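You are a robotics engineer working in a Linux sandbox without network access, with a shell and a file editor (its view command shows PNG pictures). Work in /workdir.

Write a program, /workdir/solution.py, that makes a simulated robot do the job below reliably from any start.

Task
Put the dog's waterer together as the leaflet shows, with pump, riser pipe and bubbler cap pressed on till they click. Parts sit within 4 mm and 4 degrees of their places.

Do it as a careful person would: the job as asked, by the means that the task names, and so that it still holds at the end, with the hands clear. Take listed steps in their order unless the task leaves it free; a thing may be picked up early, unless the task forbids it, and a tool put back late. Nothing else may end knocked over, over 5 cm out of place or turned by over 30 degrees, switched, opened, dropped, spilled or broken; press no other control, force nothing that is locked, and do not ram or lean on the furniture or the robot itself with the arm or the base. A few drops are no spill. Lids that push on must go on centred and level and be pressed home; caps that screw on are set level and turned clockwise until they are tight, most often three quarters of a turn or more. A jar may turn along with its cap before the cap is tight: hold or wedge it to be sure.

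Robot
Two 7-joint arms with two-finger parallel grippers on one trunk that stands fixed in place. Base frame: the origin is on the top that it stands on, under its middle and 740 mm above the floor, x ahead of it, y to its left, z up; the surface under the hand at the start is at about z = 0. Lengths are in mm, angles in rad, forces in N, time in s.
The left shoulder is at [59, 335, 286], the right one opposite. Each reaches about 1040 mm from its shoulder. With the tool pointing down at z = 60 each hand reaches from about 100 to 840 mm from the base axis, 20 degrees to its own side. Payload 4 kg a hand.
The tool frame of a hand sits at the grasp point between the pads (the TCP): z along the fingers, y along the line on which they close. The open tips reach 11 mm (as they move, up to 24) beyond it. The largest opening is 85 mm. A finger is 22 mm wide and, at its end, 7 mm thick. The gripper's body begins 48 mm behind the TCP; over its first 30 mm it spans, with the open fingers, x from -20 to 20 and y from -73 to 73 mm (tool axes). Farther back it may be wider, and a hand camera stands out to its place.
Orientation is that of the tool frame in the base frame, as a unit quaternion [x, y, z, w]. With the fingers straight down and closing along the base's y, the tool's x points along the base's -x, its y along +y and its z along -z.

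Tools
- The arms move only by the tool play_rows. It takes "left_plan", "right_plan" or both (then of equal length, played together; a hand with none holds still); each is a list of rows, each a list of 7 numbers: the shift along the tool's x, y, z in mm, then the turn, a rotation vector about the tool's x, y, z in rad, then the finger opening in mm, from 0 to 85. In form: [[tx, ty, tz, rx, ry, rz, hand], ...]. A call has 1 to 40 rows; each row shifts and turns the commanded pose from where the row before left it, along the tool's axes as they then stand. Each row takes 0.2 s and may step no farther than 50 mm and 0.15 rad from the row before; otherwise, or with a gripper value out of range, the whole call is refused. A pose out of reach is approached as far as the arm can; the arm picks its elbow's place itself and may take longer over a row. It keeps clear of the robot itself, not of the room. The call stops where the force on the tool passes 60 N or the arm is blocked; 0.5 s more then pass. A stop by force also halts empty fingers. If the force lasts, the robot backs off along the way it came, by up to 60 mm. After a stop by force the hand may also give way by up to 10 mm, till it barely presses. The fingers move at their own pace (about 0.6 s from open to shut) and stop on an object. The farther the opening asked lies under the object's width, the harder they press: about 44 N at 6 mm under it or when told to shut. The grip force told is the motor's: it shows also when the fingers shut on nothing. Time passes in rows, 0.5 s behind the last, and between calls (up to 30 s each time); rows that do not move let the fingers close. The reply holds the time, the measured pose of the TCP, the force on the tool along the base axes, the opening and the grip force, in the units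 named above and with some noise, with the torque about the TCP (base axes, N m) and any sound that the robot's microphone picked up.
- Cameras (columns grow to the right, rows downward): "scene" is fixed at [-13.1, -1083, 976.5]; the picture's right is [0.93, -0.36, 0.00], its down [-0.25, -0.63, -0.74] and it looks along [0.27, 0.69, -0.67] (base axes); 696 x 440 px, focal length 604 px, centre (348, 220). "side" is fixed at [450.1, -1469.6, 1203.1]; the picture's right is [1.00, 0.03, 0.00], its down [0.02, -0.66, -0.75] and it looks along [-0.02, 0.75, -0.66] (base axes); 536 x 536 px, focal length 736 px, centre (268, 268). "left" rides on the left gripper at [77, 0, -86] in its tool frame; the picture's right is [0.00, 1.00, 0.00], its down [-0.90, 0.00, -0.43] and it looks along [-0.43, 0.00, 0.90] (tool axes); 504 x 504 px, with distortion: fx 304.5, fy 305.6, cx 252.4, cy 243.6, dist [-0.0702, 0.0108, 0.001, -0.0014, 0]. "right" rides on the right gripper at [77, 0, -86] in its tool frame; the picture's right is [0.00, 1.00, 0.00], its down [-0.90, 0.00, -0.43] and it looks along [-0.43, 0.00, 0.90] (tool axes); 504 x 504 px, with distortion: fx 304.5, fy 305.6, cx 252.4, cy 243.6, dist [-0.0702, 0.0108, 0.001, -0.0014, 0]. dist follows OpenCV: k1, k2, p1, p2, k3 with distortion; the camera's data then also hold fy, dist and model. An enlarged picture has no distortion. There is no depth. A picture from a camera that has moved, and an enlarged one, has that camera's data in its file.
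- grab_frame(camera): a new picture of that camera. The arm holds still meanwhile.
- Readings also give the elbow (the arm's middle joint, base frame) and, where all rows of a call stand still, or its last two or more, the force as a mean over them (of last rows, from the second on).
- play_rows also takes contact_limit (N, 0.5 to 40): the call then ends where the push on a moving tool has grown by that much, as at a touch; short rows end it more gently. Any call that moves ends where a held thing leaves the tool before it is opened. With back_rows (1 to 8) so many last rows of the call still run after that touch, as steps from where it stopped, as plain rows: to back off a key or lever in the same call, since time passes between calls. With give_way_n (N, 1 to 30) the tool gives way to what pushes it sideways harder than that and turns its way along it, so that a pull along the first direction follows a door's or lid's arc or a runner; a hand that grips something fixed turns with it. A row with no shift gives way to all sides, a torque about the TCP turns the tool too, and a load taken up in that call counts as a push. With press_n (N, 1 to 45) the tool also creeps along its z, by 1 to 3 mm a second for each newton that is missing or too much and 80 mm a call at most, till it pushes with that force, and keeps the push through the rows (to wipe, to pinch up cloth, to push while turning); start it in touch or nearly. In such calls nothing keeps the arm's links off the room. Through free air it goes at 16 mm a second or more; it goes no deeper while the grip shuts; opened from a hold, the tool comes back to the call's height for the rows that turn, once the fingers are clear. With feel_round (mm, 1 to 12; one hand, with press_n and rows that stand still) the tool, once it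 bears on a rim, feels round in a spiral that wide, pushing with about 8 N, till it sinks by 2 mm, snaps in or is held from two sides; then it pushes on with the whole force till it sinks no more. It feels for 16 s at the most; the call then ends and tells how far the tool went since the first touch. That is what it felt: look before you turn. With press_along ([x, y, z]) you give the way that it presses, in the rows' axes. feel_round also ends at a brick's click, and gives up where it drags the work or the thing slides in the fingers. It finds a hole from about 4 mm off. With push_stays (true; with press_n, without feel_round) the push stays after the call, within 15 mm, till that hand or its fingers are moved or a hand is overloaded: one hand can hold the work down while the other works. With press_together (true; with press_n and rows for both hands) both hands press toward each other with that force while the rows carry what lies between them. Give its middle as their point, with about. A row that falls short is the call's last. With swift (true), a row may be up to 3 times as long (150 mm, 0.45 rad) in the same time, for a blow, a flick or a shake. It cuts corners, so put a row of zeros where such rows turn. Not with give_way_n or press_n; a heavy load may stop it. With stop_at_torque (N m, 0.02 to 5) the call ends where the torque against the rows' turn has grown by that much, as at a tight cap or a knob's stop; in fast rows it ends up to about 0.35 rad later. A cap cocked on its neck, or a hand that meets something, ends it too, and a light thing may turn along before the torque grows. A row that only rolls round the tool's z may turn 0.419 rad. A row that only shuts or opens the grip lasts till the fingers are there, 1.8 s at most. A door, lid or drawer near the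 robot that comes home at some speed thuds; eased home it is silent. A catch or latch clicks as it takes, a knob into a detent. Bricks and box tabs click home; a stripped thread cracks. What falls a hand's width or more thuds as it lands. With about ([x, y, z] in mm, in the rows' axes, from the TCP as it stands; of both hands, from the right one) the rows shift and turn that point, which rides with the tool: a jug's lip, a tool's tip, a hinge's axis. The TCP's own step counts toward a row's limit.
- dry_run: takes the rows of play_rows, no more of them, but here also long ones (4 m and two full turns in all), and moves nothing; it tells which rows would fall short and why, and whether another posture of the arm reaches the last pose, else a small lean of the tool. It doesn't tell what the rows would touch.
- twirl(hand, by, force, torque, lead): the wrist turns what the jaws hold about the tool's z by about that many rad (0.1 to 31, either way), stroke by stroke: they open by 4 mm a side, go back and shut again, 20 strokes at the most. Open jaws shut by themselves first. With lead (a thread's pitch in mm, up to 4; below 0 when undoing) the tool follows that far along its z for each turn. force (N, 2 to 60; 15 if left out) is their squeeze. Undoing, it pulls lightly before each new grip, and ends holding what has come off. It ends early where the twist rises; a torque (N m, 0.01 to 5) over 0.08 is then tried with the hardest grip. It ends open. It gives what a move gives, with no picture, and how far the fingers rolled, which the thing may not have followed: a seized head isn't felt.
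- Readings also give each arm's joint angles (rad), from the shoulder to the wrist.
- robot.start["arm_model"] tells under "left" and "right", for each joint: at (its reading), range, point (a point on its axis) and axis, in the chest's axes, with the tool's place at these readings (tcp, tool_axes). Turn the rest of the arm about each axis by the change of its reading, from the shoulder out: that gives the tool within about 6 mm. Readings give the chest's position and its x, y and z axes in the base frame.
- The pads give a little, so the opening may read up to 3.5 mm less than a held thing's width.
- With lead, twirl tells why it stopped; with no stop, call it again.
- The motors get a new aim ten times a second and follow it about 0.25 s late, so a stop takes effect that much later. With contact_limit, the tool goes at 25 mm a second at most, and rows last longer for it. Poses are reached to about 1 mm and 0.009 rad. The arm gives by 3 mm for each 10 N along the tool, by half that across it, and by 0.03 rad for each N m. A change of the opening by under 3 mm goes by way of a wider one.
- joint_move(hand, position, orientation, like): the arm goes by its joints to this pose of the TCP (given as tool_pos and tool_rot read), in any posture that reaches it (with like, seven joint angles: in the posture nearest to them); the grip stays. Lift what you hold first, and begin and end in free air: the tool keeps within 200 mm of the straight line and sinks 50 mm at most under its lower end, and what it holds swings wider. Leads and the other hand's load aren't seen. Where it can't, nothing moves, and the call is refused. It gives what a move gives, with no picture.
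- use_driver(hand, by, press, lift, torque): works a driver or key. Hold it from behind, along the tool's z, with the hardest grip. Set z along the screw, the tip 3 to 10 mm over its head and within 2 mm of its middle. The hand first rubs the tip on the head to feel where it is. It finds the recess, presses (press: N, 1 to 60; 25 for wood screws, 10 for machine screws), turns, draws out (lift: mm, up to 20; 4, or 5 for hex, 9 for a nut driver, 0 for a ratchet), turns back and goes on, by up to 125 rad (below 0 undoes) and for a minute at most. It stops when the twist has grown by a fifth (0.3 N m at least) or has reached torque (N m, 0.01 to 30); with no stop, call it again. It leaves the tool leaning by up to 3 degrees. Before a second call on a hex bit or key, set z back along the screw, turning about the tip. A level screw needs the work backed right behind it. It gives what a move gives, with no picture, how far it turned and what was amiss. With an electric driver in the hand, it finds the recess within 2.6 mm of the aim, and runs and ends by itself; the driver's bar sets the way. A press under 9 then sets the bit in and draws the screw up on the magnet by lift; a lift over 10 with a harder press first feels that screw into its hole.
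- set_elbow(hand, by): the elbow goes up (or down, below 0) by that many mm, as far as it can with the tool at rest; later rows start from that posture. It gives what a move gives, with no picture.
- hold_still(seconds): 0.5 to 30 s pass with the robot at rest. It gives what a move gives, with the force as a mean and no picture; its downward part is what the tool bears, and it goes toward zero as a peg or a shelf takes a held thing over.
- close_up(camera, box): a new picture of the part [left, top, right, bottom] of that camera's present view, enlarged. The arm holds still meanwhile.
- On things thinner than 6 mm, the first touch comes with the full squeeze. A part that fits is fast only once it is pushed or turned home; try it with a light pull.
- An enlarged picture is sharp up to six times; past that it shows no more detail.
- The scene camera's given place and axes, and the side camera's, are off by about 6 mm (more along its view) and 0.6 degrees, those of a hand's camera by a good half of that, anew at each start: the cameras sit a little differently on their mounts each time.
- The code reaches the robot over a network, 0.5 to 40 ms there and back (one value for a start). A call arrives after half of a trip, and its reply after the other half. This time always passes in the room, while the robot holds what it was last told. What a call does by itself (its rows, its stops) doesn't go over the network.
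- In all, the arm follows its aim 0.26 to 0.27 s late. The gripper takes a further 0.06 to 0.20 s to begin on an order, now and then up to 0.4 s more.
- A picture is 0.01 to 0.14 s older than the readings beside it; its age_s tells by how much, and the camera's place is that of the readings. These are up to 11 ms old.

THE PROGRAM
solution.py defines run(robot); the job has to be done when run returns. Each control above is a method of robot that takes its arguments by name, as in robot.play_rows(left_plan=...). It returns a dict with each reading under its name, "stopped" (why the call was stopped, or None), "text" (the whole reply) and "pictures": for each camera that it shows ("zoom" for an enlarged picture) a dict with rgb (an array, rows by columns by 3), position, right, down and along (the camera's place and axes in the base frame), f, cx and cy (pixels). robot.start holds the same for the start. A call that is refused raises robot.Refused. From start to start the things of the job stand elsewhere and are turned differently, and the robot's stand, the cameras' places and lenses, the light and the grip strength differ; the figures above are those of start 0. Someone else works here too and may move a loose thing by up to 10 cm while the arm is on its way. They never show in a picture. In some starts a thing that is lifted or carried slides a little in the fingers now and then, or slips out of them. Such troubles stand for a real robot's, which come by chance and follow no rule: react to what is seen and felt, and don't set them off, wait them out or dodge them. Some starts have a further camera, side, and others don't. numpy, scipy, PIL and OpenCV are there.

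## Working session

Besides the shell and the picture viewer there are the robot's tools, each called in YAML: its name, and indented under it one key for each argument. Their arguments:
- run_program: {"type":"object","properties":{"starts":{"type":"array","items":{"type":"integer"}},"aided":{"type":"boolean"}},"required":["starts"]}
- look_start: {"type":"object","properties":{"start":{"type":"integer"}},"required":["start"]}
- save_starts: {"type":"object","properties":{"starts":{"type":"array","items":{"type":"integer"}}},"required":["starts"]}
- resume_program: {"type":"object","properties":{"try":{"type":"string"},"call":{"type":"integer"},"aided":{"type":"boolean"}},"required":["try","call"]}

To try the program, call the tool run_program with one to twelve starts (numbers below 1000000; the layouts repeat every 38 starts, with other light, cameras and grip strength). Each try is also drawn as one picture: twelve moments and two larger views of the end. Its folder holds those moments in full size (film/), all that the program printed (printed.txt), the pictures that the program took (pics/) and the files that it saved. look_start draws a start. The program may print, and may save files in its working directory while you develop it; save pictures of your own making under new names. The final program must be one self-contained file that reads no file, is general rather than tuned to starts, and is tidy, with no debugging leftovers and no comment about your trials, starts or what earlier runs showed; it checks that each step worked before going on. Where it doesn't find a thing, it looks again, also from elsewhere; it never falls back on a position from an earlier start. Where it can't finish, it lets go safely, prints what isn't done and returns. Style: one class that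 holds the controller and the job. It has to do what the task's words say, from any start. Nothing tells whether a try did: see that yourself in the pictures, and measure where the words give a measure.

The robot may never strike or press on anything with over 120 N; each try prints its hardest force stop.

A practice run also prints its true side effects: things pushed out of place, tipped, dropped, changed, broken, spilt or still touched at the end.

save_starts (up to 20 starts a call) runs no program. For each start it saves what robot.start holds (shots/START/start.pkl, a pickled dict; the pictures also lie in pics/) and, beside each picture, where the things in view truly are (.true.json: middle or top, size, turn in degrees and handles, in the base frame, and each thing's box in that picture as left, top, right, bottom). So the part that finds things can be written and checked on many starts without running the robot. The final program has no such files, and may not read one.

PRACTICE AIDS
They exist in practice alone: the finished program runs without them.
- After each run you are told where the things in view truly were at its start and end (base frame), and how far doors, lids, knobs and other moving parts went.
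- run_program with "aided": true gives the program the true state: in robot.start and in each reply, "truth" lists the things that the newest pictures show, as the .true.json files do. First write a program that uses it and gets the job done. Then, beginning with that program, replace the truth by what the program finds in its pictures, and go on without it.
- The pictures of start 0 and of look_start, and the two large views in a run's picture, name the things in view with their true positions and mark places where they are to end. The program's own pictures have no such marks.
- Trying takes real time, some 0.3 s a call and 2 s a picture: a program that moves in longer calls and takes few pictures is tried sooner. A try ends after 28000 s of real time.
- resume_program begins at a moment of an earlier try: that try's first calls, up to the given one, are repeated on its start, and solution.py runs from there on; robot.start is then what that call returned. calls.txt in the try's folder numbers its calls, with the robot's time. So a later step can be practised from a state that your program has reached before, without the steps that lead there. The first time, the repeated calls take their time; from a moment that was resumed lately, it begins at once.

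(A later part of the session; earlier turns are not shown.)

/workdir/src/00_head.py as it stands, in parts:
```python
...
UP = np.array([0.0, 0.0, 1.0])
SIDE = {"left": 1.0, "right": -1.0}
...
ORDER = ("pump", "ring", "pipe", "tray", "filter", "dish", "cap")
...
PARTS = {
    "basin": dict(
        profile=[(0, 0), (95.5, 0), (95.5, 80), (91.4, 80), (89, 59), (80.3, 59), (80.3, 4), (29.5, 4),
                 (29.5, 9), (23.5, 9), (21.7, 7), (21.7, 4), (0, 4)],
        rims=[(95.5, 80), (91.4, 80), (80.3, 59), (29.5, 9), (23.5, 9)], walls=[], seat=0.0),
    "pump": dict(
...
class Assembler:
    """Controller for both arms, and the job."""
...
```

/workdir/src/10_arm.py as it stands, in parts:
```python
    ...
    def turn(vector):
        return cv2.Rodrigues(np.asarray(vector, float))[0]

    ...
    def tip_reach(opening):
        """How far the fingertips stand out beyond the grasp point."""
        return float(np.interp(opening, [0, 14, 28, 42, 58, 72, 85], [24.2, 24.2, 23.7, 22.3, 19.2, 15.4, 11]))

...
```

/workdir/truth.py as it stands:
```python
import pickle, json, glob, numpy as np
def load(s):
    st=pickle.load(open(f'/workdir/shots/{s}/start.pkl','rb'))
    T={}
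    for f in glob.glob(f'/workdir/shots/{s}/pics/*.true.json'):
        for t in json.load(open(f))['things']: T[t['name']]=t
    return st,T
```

View /workdir/v/a.png

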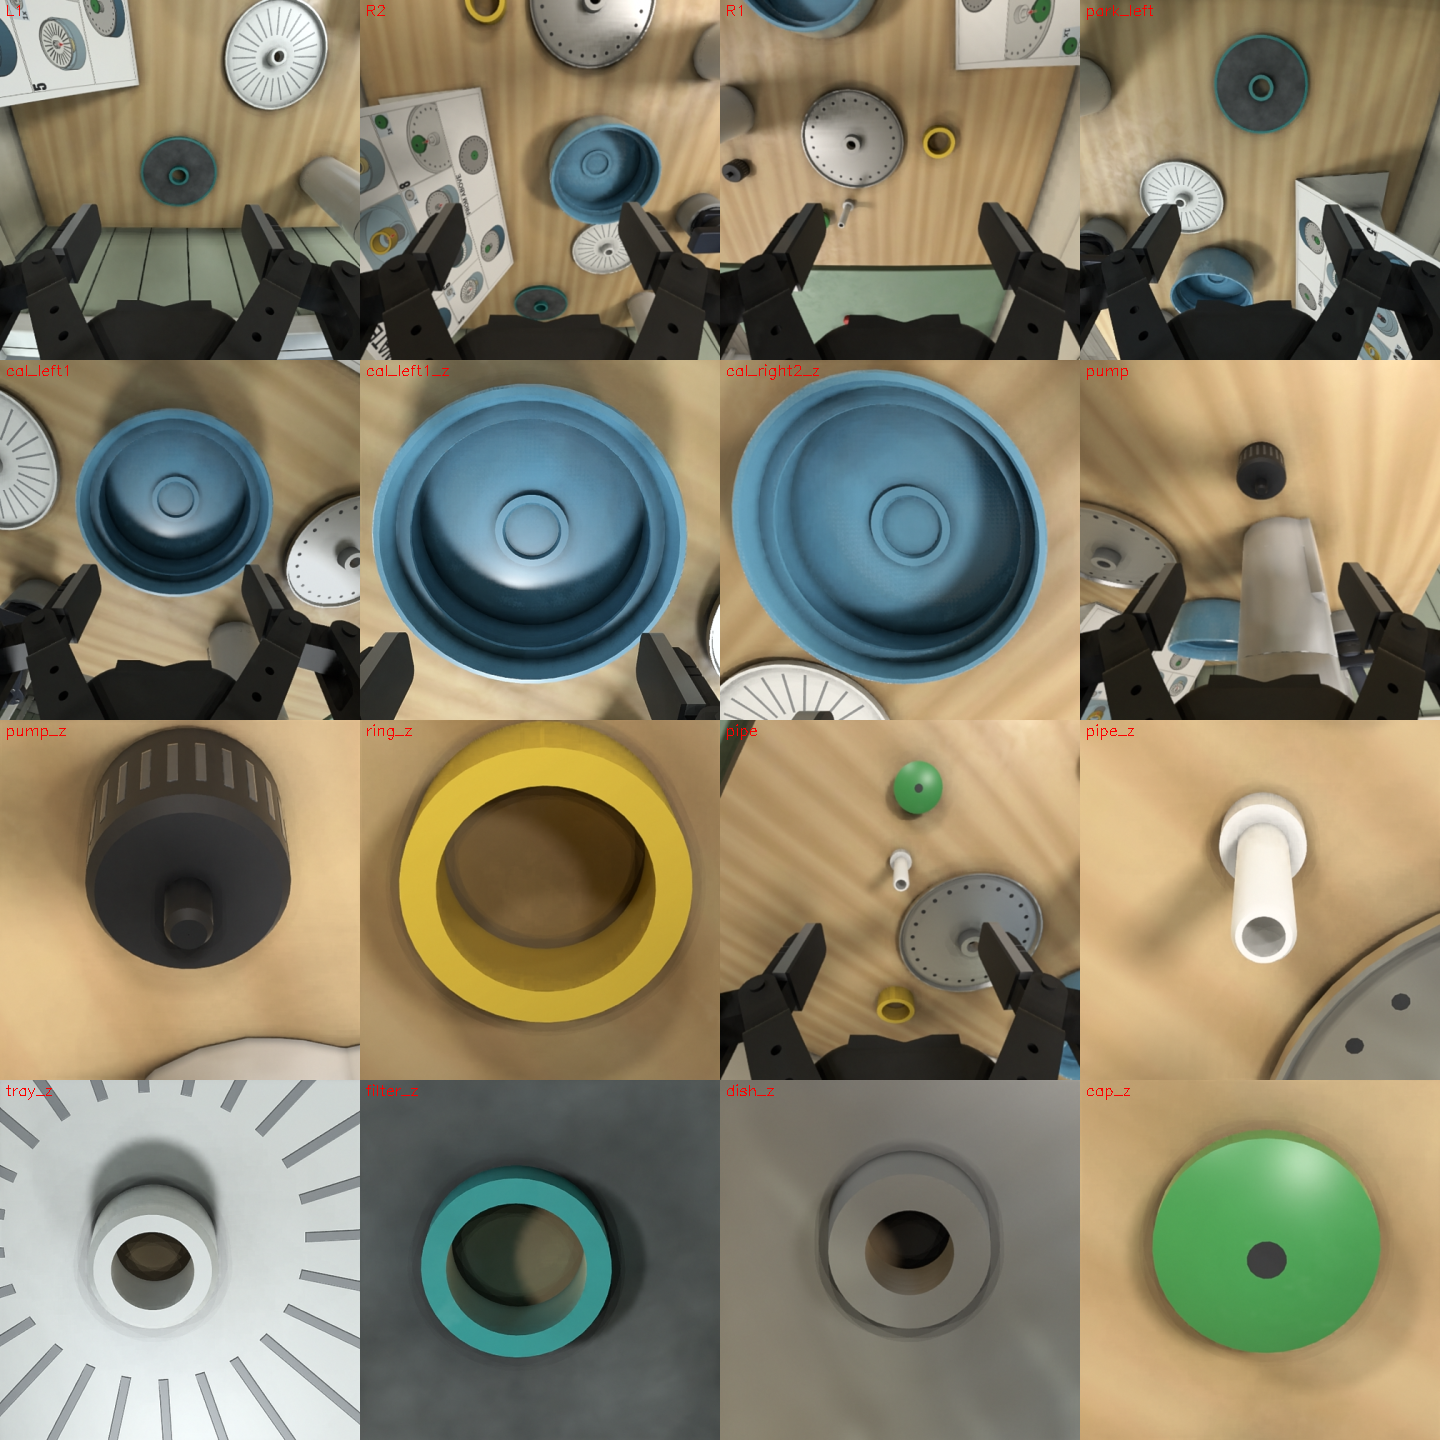

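```bash
cd /workdir && cat > src/30_see.py <<'E'
    # ------------------------------------------------------------------ pictures

    def view_of(self, picture, hand=None):
        """A picture with its camera's data and, for a hand's camera, the state of that hand."""
        view = dict(rgb=np.asarray(picture["rgb"]), hand=hand, eye=np.array(picture["position"], float),
                    axes=np.array([picture[key] for key in ("right", "down", "along")], float).T,
                    focal=np.array([picture["f"], picture.get("fy", picture["f"])], float),
                    centre=np.array([picture["cx"], picture["cy"]], float), dist=picture.get("dist"))
        if hand:
            view.update(tool=self.pose(hand), opening=self.state[hand + "_opening"])
        return view

    def look(self, camera):
        picture = self.robot.grab_frame(camera=camera)["pictures"][camera]
        return self.view_of(picture, camera if camera in SIDE else None)

    def look_closer(self, view, point, radius):
        """An enlarged picture of what lies round a point, from the camera that took view."""
        size = np.array(view["rgb"].shape[1::-1])
        half = int(np.clip(1.15 * radius * self.scale(view, point), size.min() / 12, size.min() / 2))
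        corner = np.clip(self.project(view, point).astype(int) - half, 0, size - 2 * half)
        box = [*corner.tolist(), *(corner + 2 * half).tolist()]
        return self.view_of(self.robot.close_up(camera=view["hand"], box=box)["pictures"]["zoom"], view["hand"])

    def camera(self, view, mount=None):
        """The camera's place and axes, corrected for how it sits on its mount."""
        if not view["hand"]:
            return view["eye"], view["axes"]
        mount = self.mount[view["hand"]] if mount is None else mount
        return view["eye"] + view["axes"] @ mount[:3], view["axes"] @ self.turn(mount[3:])

    def project(self, view, points, mount=None):
        eye, axes = self.camera(view, mount)
        local = (points - eye) @ axes
        depth = np.maximum(local[..., 2], 1e-3)
        x, y = np.clip(local[..., 0] / depth, -3, 3), np.clip(local[..., 1] / depth, -3, 3)
        x = np.where(local[..., 2] > 1, x, 3)
        if view["dist"] is not None:
            k1, k2, p1, p2, k3 = view["dist"]
            r2 = x * x + y * y
            gain = 1 + r2 * (k1 + r2 * (k2 + r2 * k3))
            x, y = (x * gain + 2 * p1 * x * y + p2 * (r2 + 2 * x * x),
                    y * gain + 2 * p2 * x * y + p1 * (r2 + 2 * y * y))
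        return np.stack([x, y], axis=-1) * view["focal"] + view["centre"]

    def scale(self, view, point):
        """Pixels to the millimetre at a point."""
        eye, axes = self.camera(view)
        return view["focal"][0] / max((point - eye) @ axes[:, 2], 20.0)

    def in_sight(self, view, points, margin=1.0):
        """Which points lie within the picture and not behind the hand's own fingers."""
        pixels = self.project(view, points)
        seen = ((pixels > 4) & (pixels < np.array(view["rgb"].shape[1::-1]) - 5)).all(axis=-1)
        if not view["hand"]:
            return seen
        position, axes = view["tool"]
        tip, half = self.tip_reach(view["opening"]), view["opening"] / 2
        eye = (self.camera(view)[0] - position) @ axes
        rays = (points - position) @ axes - eye
        rays[np.abs(rays) < 1e-9] = 1e-9
        boxes = [((-20, -75, -120), (20, 75, -46))]
        for side in (-1, 1):
            boxes += [((-11, side * half, tip - 40), (11, side * (half + 8), tip)),
                      ((-14, side * (half + 6), tip - 40), (14, side * (half + 15), tip - 12)),
                      ((-20, side * min(half, 22), -48), (20, side * 73, tip - 36))]
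        for box in boxes:
            first = (np.min(box, axis=0) - margin - eye) / rays
            second = (np.max(box, axis=0) + margin - eye) / rays
            enter, leave = np.minimum(first, second).max(axis=-1), np.maximum(first, second).min(axis=-1)
            seen &= ~((enter < leave) & (enter < 1) & (leave > 0))
        return seen

    # ------------------------------------------------------------------ fitting outlines

    @staticmethod
    def circle(radius, height, angles):
        return np.c_[radius * np.cos(angles), radius * np.sin(angles), np.full(len(angles), float(height))]

    @staticmethod
    def frame_of(axis):
        """Axes of a frame whose z is the given one."""
        first = np.cross([0.0, 1.0, 0.0] if abs(axis[1]) < 0.9 else [1.0, 0.0, 0.0], axis)
        first /= np.linalg.norm(first)
        return np.c_[first, np.cross(axis, first), axis]

    def hidden_by(self, name, pose, points, eye):
        """Which points the body of a part hides from the eye."""
        if name not in self.sections:
            section = np.zeros((440, 420), np.uint8)
            profile = np.array([(r or -3, z + 1) for r, z in PARTS[name]["profile"]])
            cv2.fillPoly(section, [np.round((profile * 4 - 0.5) * 16).astype(np.int32)], 1, shift=4)
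            self.sections[name] = cv2.erode(section, np.ones((3, 3), np.uint8)) > 0
        frame = self.frame_of(pose[1])
        rays = (eye - points) / np.linalg.norm(eye - points, axis=1, keepdims=True)
        steps = np.r_[np.arange(0.8, 12, 0.8), np.arange(12, 170, 2.0)]
        path = ((points - pose[0]) @ frame)[:, None] + (rays @ frame)[:, None] * steps[:, None]
        columns = (4 * np.hypot(path[..., 0], path[..., 1])).astype(int).clip(0, 419)
        return self.sections[name][(4 * (path[..., 2] + 1)).astype(int).clip(0, 439), columns].any(axis=1)

    def outline(self, name, pose, view, among=()):
        """Points on a part's visible edges, and the edges' normals in the picture."""
        frame, eye = self.frame_of(pose[1]), self.camera(view)[0]
        points, along = [], []
        for radius, height in PARTS[name]["rims"]:
            angles = np.linspace(0, 2 * np.pi, int(np.clip(5 * radius, 30, 140)), endpoint=False)
            points.append(self.circle(radius, height, angles))
            along.append(self.circle(1, 0, angles + np.pi / 2))
        x, y, _ = (eye - pose[0]) @ frame
        for radius, low, high in PARTS[name]["walls"]:
            if np.hypot(x, y) > 1.2 * radius:
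                angles = np.arctan2(y, x) + np.array([-1, 1]) * np.arccos(radius / np.hypot(x, y))
                for height in np.arange(low, high, 2.0):
                    points.append(self.circle(radius, height, angles))
                    along.append([UP, UP])
        points, along = pose[0] + np.concatenate(points) @ frame.T, np.concatenate(along) @ frame.T
        keep = self.in_sight(view, points)
        for body, body_pose in ((name, pose), *among):
            keep &= ~self.hidden_by(body, body_pose, points, eye)
        points, along = points[keep], along[keep]
        tangents = self.project(view, points + 0.1 * along) - self.project(view, points)
        return points, tangents[:, ::-1] * [1, -1] / (np.linalg.norm(tangents, axis=1, keepdims=True) + 1e-9)

    @staticmethod
    def tones(view, blur):
        """The picture, smoothed, with its dark tones spread out."""
        if blur not in view:
            view[blur] = cv2.GaussianBlur(16 * np.sqrt(view["rgb"].astype(np.float32) + 4), (0, 0), blur)
        return view[blur]

    def find_edges(self, view, pixels, normals, reach):
        """The strongest edge within reach pixels along each normal, and a weight for it."""
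        steps = np.arange(-reach - 1.5, reach + 1.6, 0.5)
        grid = (pixels[:, None] + normals[:, None] * steps[:, None]).astype(np.float32)
        tones = cv2.remap(self.tones(view, 1.0), grid[..., 0], grid[..., 1], cv2.INTER_LINEAR,
                          borderMode=cv2.BORDER_REPLICATE)
        slope = np.linalg.norm(tones[:, 4:] - tones[:, :-4], axis=2)
        before, middle, after = slope[:, :-2], slope[:, 1:-1], slope[:, 2:]
        peaks = np.where((middle >= before) & (middle > after), middle, 0)
        best = (np.arange(len(pixels)), (np.sqrt(peaks) * (1 - 0.5 * (steps[3:-3] / reach) ** 2)).argmax(axis=1))
        bend = np.minimum(before[best] - 2 * middle[best] + after[best], -1e-6)
        offset = steps[3:-3][best[1]] + np.clip(0.25 * (before[best] - after[best]) / bend, -0.25, 0.25)
        return pixels + normals * offset[:, None], np.clip((peaks[best] - 2.5) / 6, 0, 1)

    def best_shift(self, view, points, normals, move, spread):
        """Tries a grid of changes of pose and gives the one that lays most points on edges."""
        pixels = self.project(view, points)
        free = np.flatnonzero(spread)
        slopes = np.array([self.project(view, move(points, 0.01 * spread * np.eye(6)[k])) - pixels for k in free]) * 100
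        travel = np.abs((slopes * normals).sum(axis=2)).mean(axis=1)
        step = max(1.0, (np.prod(np.maximum(2 * travel, 1)) / 6000) ** (1 / len(free)), travel.max() / 35)
        grid = np.array(list(itertools.product(*(np.linspace(-1, 1, 2 * int(t / step) + 1) * (t >= step)
                                                 for t in travel))))
        blur = round(1.1 * step, 1)
        tones = self.tones(view, blur)
        gx, gy = (blur * cv2.Scharr(tones, -1, *order, scale=1 / 16) for order in ((1, 0), (0, 1)))
        tensor = np.dstack([(gx * gx).sum(axis=2), (gx * gy).sum(axis=2), (gy * gy).sum(axis=2)])
        pick = slice(None, None, 1 + len(points) // 260)
        spots = (pixels[pick] + np.tensordot(grid, slopes[:, pick], 1)).astype(np.float32)
        xx, xy, yy = np.moveaxis(cv2.remap(tensor, spots[..., 0], spots[..., 1], cv2.INTER_LINEAR), 2, 0)
        nx, ny = normals[pick].T
        across = np.maximum(nx * nx * xx + 2 * nx * ny * xy + ny * ny * yy, 0)
        strength = np.sqrt(across) - 1.5 * np.sqrt(np.maximum(xx + yy - across, 0))
        score = (strength / (np.abs(strength) + 20)).clip(0).mean(axis=1) * (1 - 0.03 * (grid ** 2).sum(axis=1))
        change = np.zeros(6)
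        change[free] = grid[score.argmax()] * spread[free]
        return change

    def fit(self, name, views, pose, spread, axes=None, pivot=None, among=()):
        """Lays a part's outline on pictures of it; gives its pose and the share of the outline found.

        spread tells how far the part may be from pose: along the three axes, and about them at pivot.
        """
        spread, axes = np.array(spread, float), np.eye(3) if axes is None else axes
        pivot = pose[0] if pivot is None else pivot
        free = np.flatnonzero(spread)

        def move(points, change):
            return pivot + (points - pivot) @ self.turn(axes @ change[3:]).T + axes @ change[:3]

        def moved(change):
            return move(pose[0], change), self.turn(axes @ change[3:]) @ pose[1]

        points, normals = self.outline(name, pose, views[0], among)
        if len(points) < 20:
            return pose, 0.0
        change = self.best_shift(views[0], points, normals, move, spread)
        for reach in (1.5, 1.0, 0.6, 0.5, 0.4):
            slopes, misses, weights, limits = [], [], [], []
            for view in views:
                points, normals = self.outline(name, moved(change), view, among)
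                if not len(points):
                    continue
                pixels, scale = self.project(view, points), self.scale(view, points.mean(axis=0))
                found, weight = self.find_edges(view, pixels, normals, max(2.5, round(reach * scale)))
                rest = pivot + (points - pivot - axes @ change[:3]) @ self.turn(axes @ change[3:])
                nudged = [self.project(view, move(rest, change + 0.01 * spread * np.eye(6)[k])) for k in free]
                slopes.append(100 * ((np.array(nudged) - pixels) * normals).sum(axis=2).T / scale)
                misses.append(((found - pixels) * normals).sum(axis=1) / scale)
                weights.append(weight)
                limits.append(np.full(len(points), max(0.3, 0.9 / scale)))
            if not slopes:
                return pose, 0.0
            slope, miss, weight, limit = map(np.concatenate, (slopes, misses, weights, limits))
            step = np.zeros(len(free))
            for _ in range(6):
                trust = weight / (limit ** 2 * (1 + ((miss - slope @ step) / (1.5 * reach * limit)) ** 2))
                step = np.linalg.solve(slope.T @ (slope * trust[:, None]) + 10 * np.eye(len(free)),
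                                       slope.T @ (trust * miss) - 10 * change[free] / spread[free])
            change[free] += step * spread[free]
        return moved(change), float(np.mean((np.abs(miss - slope @ step) < limit) & (weight > 0.15)))

    def solve_mount(self, hand, views):
        """Finds how a hand's camera sits from pictures of the basin; gives the share of its outline found."""
        foot, sightings = self.place["basin"][0], []
        self.mount[hand] = np.zeros(6)
        for view in views:
            pose, _ = self.fit("basin", [view], (foot, UP), (14, 14, 8, 0, 0, 0))
            sightings.append(self.fit("basin", [view], pose, (2, 2, 3, 0.02, 0.02, 0))[0])
        units = np.array([4, 4, 4, 0.007, 0.007, 0.007, 10, 10])
        guess = np.zeros(8)
        for reach in (0.8, 0.8, 0.6):
            edges = []
            for view, pose in zip(views, sightings):
                points, normals = self.outline("basin", pose, view)
                scale = self.scale(view, pose[0] + 40 * UP)
                found, weight = self.find_edges(view, self.project(view, points), normals, max(2.5, reach * scale))
                edges.append((view, (points - pose[0]) @ self.frame_of(pose[1]), found, normals, weight, scale))

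            def misses(values):
                mount, middle = (values * units)[:6], foot + np.r_[(values * units)[6:], 0]
                return np.concatenate([((self.project(view, middle + local, mount) - found) * normals).sum(axis=1)
                                       * weight / scale for view, local, found, normals, weight, scale in edges]
                                      + [0.3 * values])

            guess = least_squares(misses, least_squares(misses, guess).x, loss="cauchy", f_scale=0.15).x
            self.mount[hand] = (guess * units)[:6]
            sightings = [(foot + np.r_[(guess * units)[6:], 0], UP)] * len(views)
        self.place["basin"] = sightings[0]
        return min(self.fit("basin", [view], sightings[0], (0.01, 0.01, 0, 0, 0, 0))[1] for view in views)

E
cat > off.py <<'E'
import glob, pickle, numpy as np, cv2, time
from truth import load
np.set_printoptions(precision=2,suppress=True,linewidth=220)
exec(''.join(open(f).read() for f in sorted(glob.glob('/workdir/src/*.py'))))
NAMES={'waterer basin':'basin','waterer pump':'pump','riser pipe':'pipe','foam ring':'ring','filter tray':'tray','carbon filter':'filter','drinking dish':'dish','bubbler cap':'cap'}
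class Fake:
    def __init__(s,st): s.start=st
def setup(s,run=None):
    st,T=load(s%38); a=Assembler(Fake(st)); tr={NAMES[n]:np.array([*t['centre'][:2],0.]) for n,t in T.items() if n in NAMES}
    t=T['dog waterer leaflet']; th=np.radians(t['yaw']+90); tr['leaflet']=np.array([t['centre'][0]-96.5*np.cos(th),t['centre'][1]-96.5*np.sin(th),th])
    V={}
    if run:
        for n,p in pickle.load(open(f'/workdir/runs/{run}_start{s}/data.pkl','rb')).items():
            v=a.view_of(p); v.update(hand=p['hand'],tool=p['pose'],opening=p['opening']); V[n]=v
    return a,tr,V
def overlay(a,name,pose,view,among=(),im=None,col=(0,0,255)):
    im=view['rgb'][:,:,::-1].copy() if im is None else im
    for u in a.project(view,a.outline(name,pose,view,among)[0]): cv2.circle(im,(int(round(u[0]*16)),int(round(u[1]*16))),16,col,-1,cv2.LINE_AA,4)
    return im
def sheet(ims,cols=3,size=504,out='/workdir/v/a.png'):
    ims=[cv2.resize(i,(size,size),interpolation=cv2.INTER_AREA) for i in ims]
    while len(ims)%cols: ims.append(ims[0]*0)
    cv2.imwrite(out,np.vstack([np.hstack(ims[i:i+cols]) for i in range(0,len(ims),cols)]))
E
cat > t1.py <<'E'
from off import *
ims=[]
for s in (0,9,18,30):
    a,tr,V=setup(s,'009')
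    for h in SIDE:
        a.place['basin']=(tr['basin']+[3,-2,0],UP); t=time.time()
        vs=[V[f'cal_{h}{k}_z'] for k in range(4)]
        q=a.solve_mount(h,vs); print(s,h,'q',round(q,2),a.mount[h]*[1,1,1,1e3,1e3,1e3],a.place['basin'][0]-tr['basin'],round(time.time()-t,1))
        if s==9: ims+=[overlay(a,'basin',a.place['basin'],vs[k]) for k in (0,2)]
        if s==18 and h=='right': ims+=[overlay(a,'basin',a.place['basin'],vs[k]) for k in (0,2)]
    for n in ORDER:
        if n in V:
            t=time.time(); p,q=a.fit(n,[V[n+'_z']],(tr[n]+[2,-2,0],UP),(5,5,0,0,0,0)); p2,q2=a.fit(n,[V[n+'_z']],p,(1,1,3,0,0,0)); p3,q3=a.fit(n,[V[n]],(tr[n]+[5,-4,0],UP),(10,10,0,0,0,0))
            print('   ',n,p[0]-tr[n],round(q,2),p2[0]-tr[n],round(q2,2),'wide',p3[0]-tr[n],round(q3,2),round(time.time()-t,1))
sheet(ims)
E
python3 t1.py
```

```text
0 left q 0.32 [-3.11  1.46 -0.8  -5.84 -4.1   5.21] [0.46 1.   0.  ] 6.9
0 right q 0.37 [ 2.06 -1.74  1.62 -3.94 -4.19  2.6 ] [ 0.12 -0.13  0.  ] 5.8
    pump [0.05 0.39 0.  ] 0.94 [-0.13 -0.04  1.38] 0.95 wide [0.17 0.05 0.  ] 0.76 0.7
    ring [-0.01 -0.7   0.  ] 0.65 [-0.01 -1.13  1.78] 0.99 wide [ 0.27 -0.76  0.  ] 0.97 0.6
    pipe [0.66 0.37 0.  ] 0.95 [0.8  0.11 0.88] 0.95 wide [1.09 0.07 0.  ] 0.81 0.5
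    tray [0.61 0.9  0.  ] 0.84 [0.76 1.41 1.32] 0.88 wide [-0.29  2.51  0.  ] 0.44 0.6
    filter [-0.03  0.25  0.  ] 0.95 [ 0.49 -0.15  1.76] 0.99 wide [0.97 0.21 0.  ] 0.43 0.7
    dish [-0.38 -0.06  0.  ] 1.0 [-0.3  -0.6   1.38] 1.0 wide [-0.2   0.03  0.  ] 0.94 0.5
    cap [0.24 0.39 0.  ] 0.76 [-0.18  0.09  1.74] 0.99 wide [0.23 0.05 0.  ] 0.93 0.6
9 left q 0.44 [ 5.51  3.19 -9.48  4.71  1.78 -2.25] [-0.22  0.98  0.  ] 5.4
9 right q 0.38 [-0.7   5.41  0.95 -4.23 -0.68  5.25] [0.52 0.21 0.  ] 4.9
    pump [-0.61 -0.51  0.  ] 0.91 [-0.87 -1.14  1.16] 0.93 wide [-0.46 -0.69  0.  ] 0.8 0.5
    ring [-0.25 -0.16  0.  ] 0.6 [-0.52 -0.47  1.96] 1.0 wide [-0.02 -0.32  0.  ] 0.98 0.6
    pipe [ 0.63 -0.22  0.  ] 0.98 [ 0.36 -0.43  1.17] 0.98 wide [ 0.48 -0.59  0.  ] 0.79 0.4
    tray [-0.35  0.26  0.  ] 0.77 [0.15 0.47 1.34] 0.86 wide [-0.46  2.42  0.  ] 0.48 0.4
    filter [-0.09  0.44  0.  ] 0.84 [-0.66  0.91  2.13] 1.0 wide [-0.94  0.92  0.  ] 0.48 0.4
    dish [-0.09  0.63  0.  ] 0.92 [-0.36  0.2   1.43] 0.97 wide [0.14 0.3  0.  ] 0.85 0.4
    cap [0.72 0.43 0.  ] 0.7 [0.24 0.16 2.07] 0.99 wide [0.69 0.13 0.  ] 0.94 0.4
18 left q 0.39 [-1.11  1.11 -3.43  2.36 -6.51 -4.77] [ 0.72 -0.49  0.  ] 4.0
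18 right q 0.43 [-3.25 -4.38  5.69 -0.72 -4.3   0.13] [-0.21 -0.    0.  ] 4.7
    pump [ 0.21 -0.26  0.  ] 0.9 [-0.2  -0.6   1.45] 0.93 wide [ 0.18 -0.58  0.  ] 0.7 0.5
    ring [-0.41  0.02  0.  ] 0.62 [-0.6  -0.41  1.89] 0.99 wide [-0.14 -0.12  0.  ] 0.97 0.5
    pipe [-0.38 -0.    0.  ] 0.98 [-0.49 -0.14  0.51] 0.98 wide [-0.38 -0.36  0.  ] 0.89 0.4
    tray [ 0.71 -0.72  0.  ] 0.86 [ 1.23 -0.44  1.62] 0.9 wide [ 2.2  -0.66  0.  ] 0.39 0.5
    filter [ 1.31 -0.6   0.  ] 0.99 [ 1.49 -0.02  1.67] 1.0 wide [1.43 0.16 0.  ] 0.53 0.6
    dish [-0.3   0.23  0.  ] 0.99 [-0.47 -0.29  1.37] 1.0 wide [-0.05  0.2   0.  ] 0.91 0.5
    cap [-0.05  0.09  0.  ] 0.72 [-0.59 -0.11  1.94] 1.0 wide [-0.2  -0.22  0.  ] 0.97 0.5
30 left q 0.43 [ 2.37 -0.79 -3.22  2.11  0.44 -3.3 ] [1.18 0.13 0.  ] 3.9
30 right q 0.39 [ 7.03 -2.98 -7.75 -8.82 -9.2   3.89] [0.06 0.09 0.  ] 4.9
    pump [0.16 0.2  0.  ] 0.91 [-0.16 -0.31  1.64] 0.96 wide [ 0.33 -0.17  0.  ] 0.75 0.5
    ring [ 0.29 -0.59  0.  ] 0.73 [ 0.65 -1.06  1.46] 0.99 wide [ 0.68 -0.49  0.  ] 0.96 0.5
    tray [ 0.74 -0.26  0.  ] 0.89 [1.09 0.21 1.51] 0.93 wide [ 2.43 -0.19  0.  ] 0.46 0.5
    filter [ 1.38 -0.02  0.  ] 0.99 [ 1.85 -0.43  1.81] 1.0 wide [ 2.22 -0.31  0.  ] 0.5 0.5
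```

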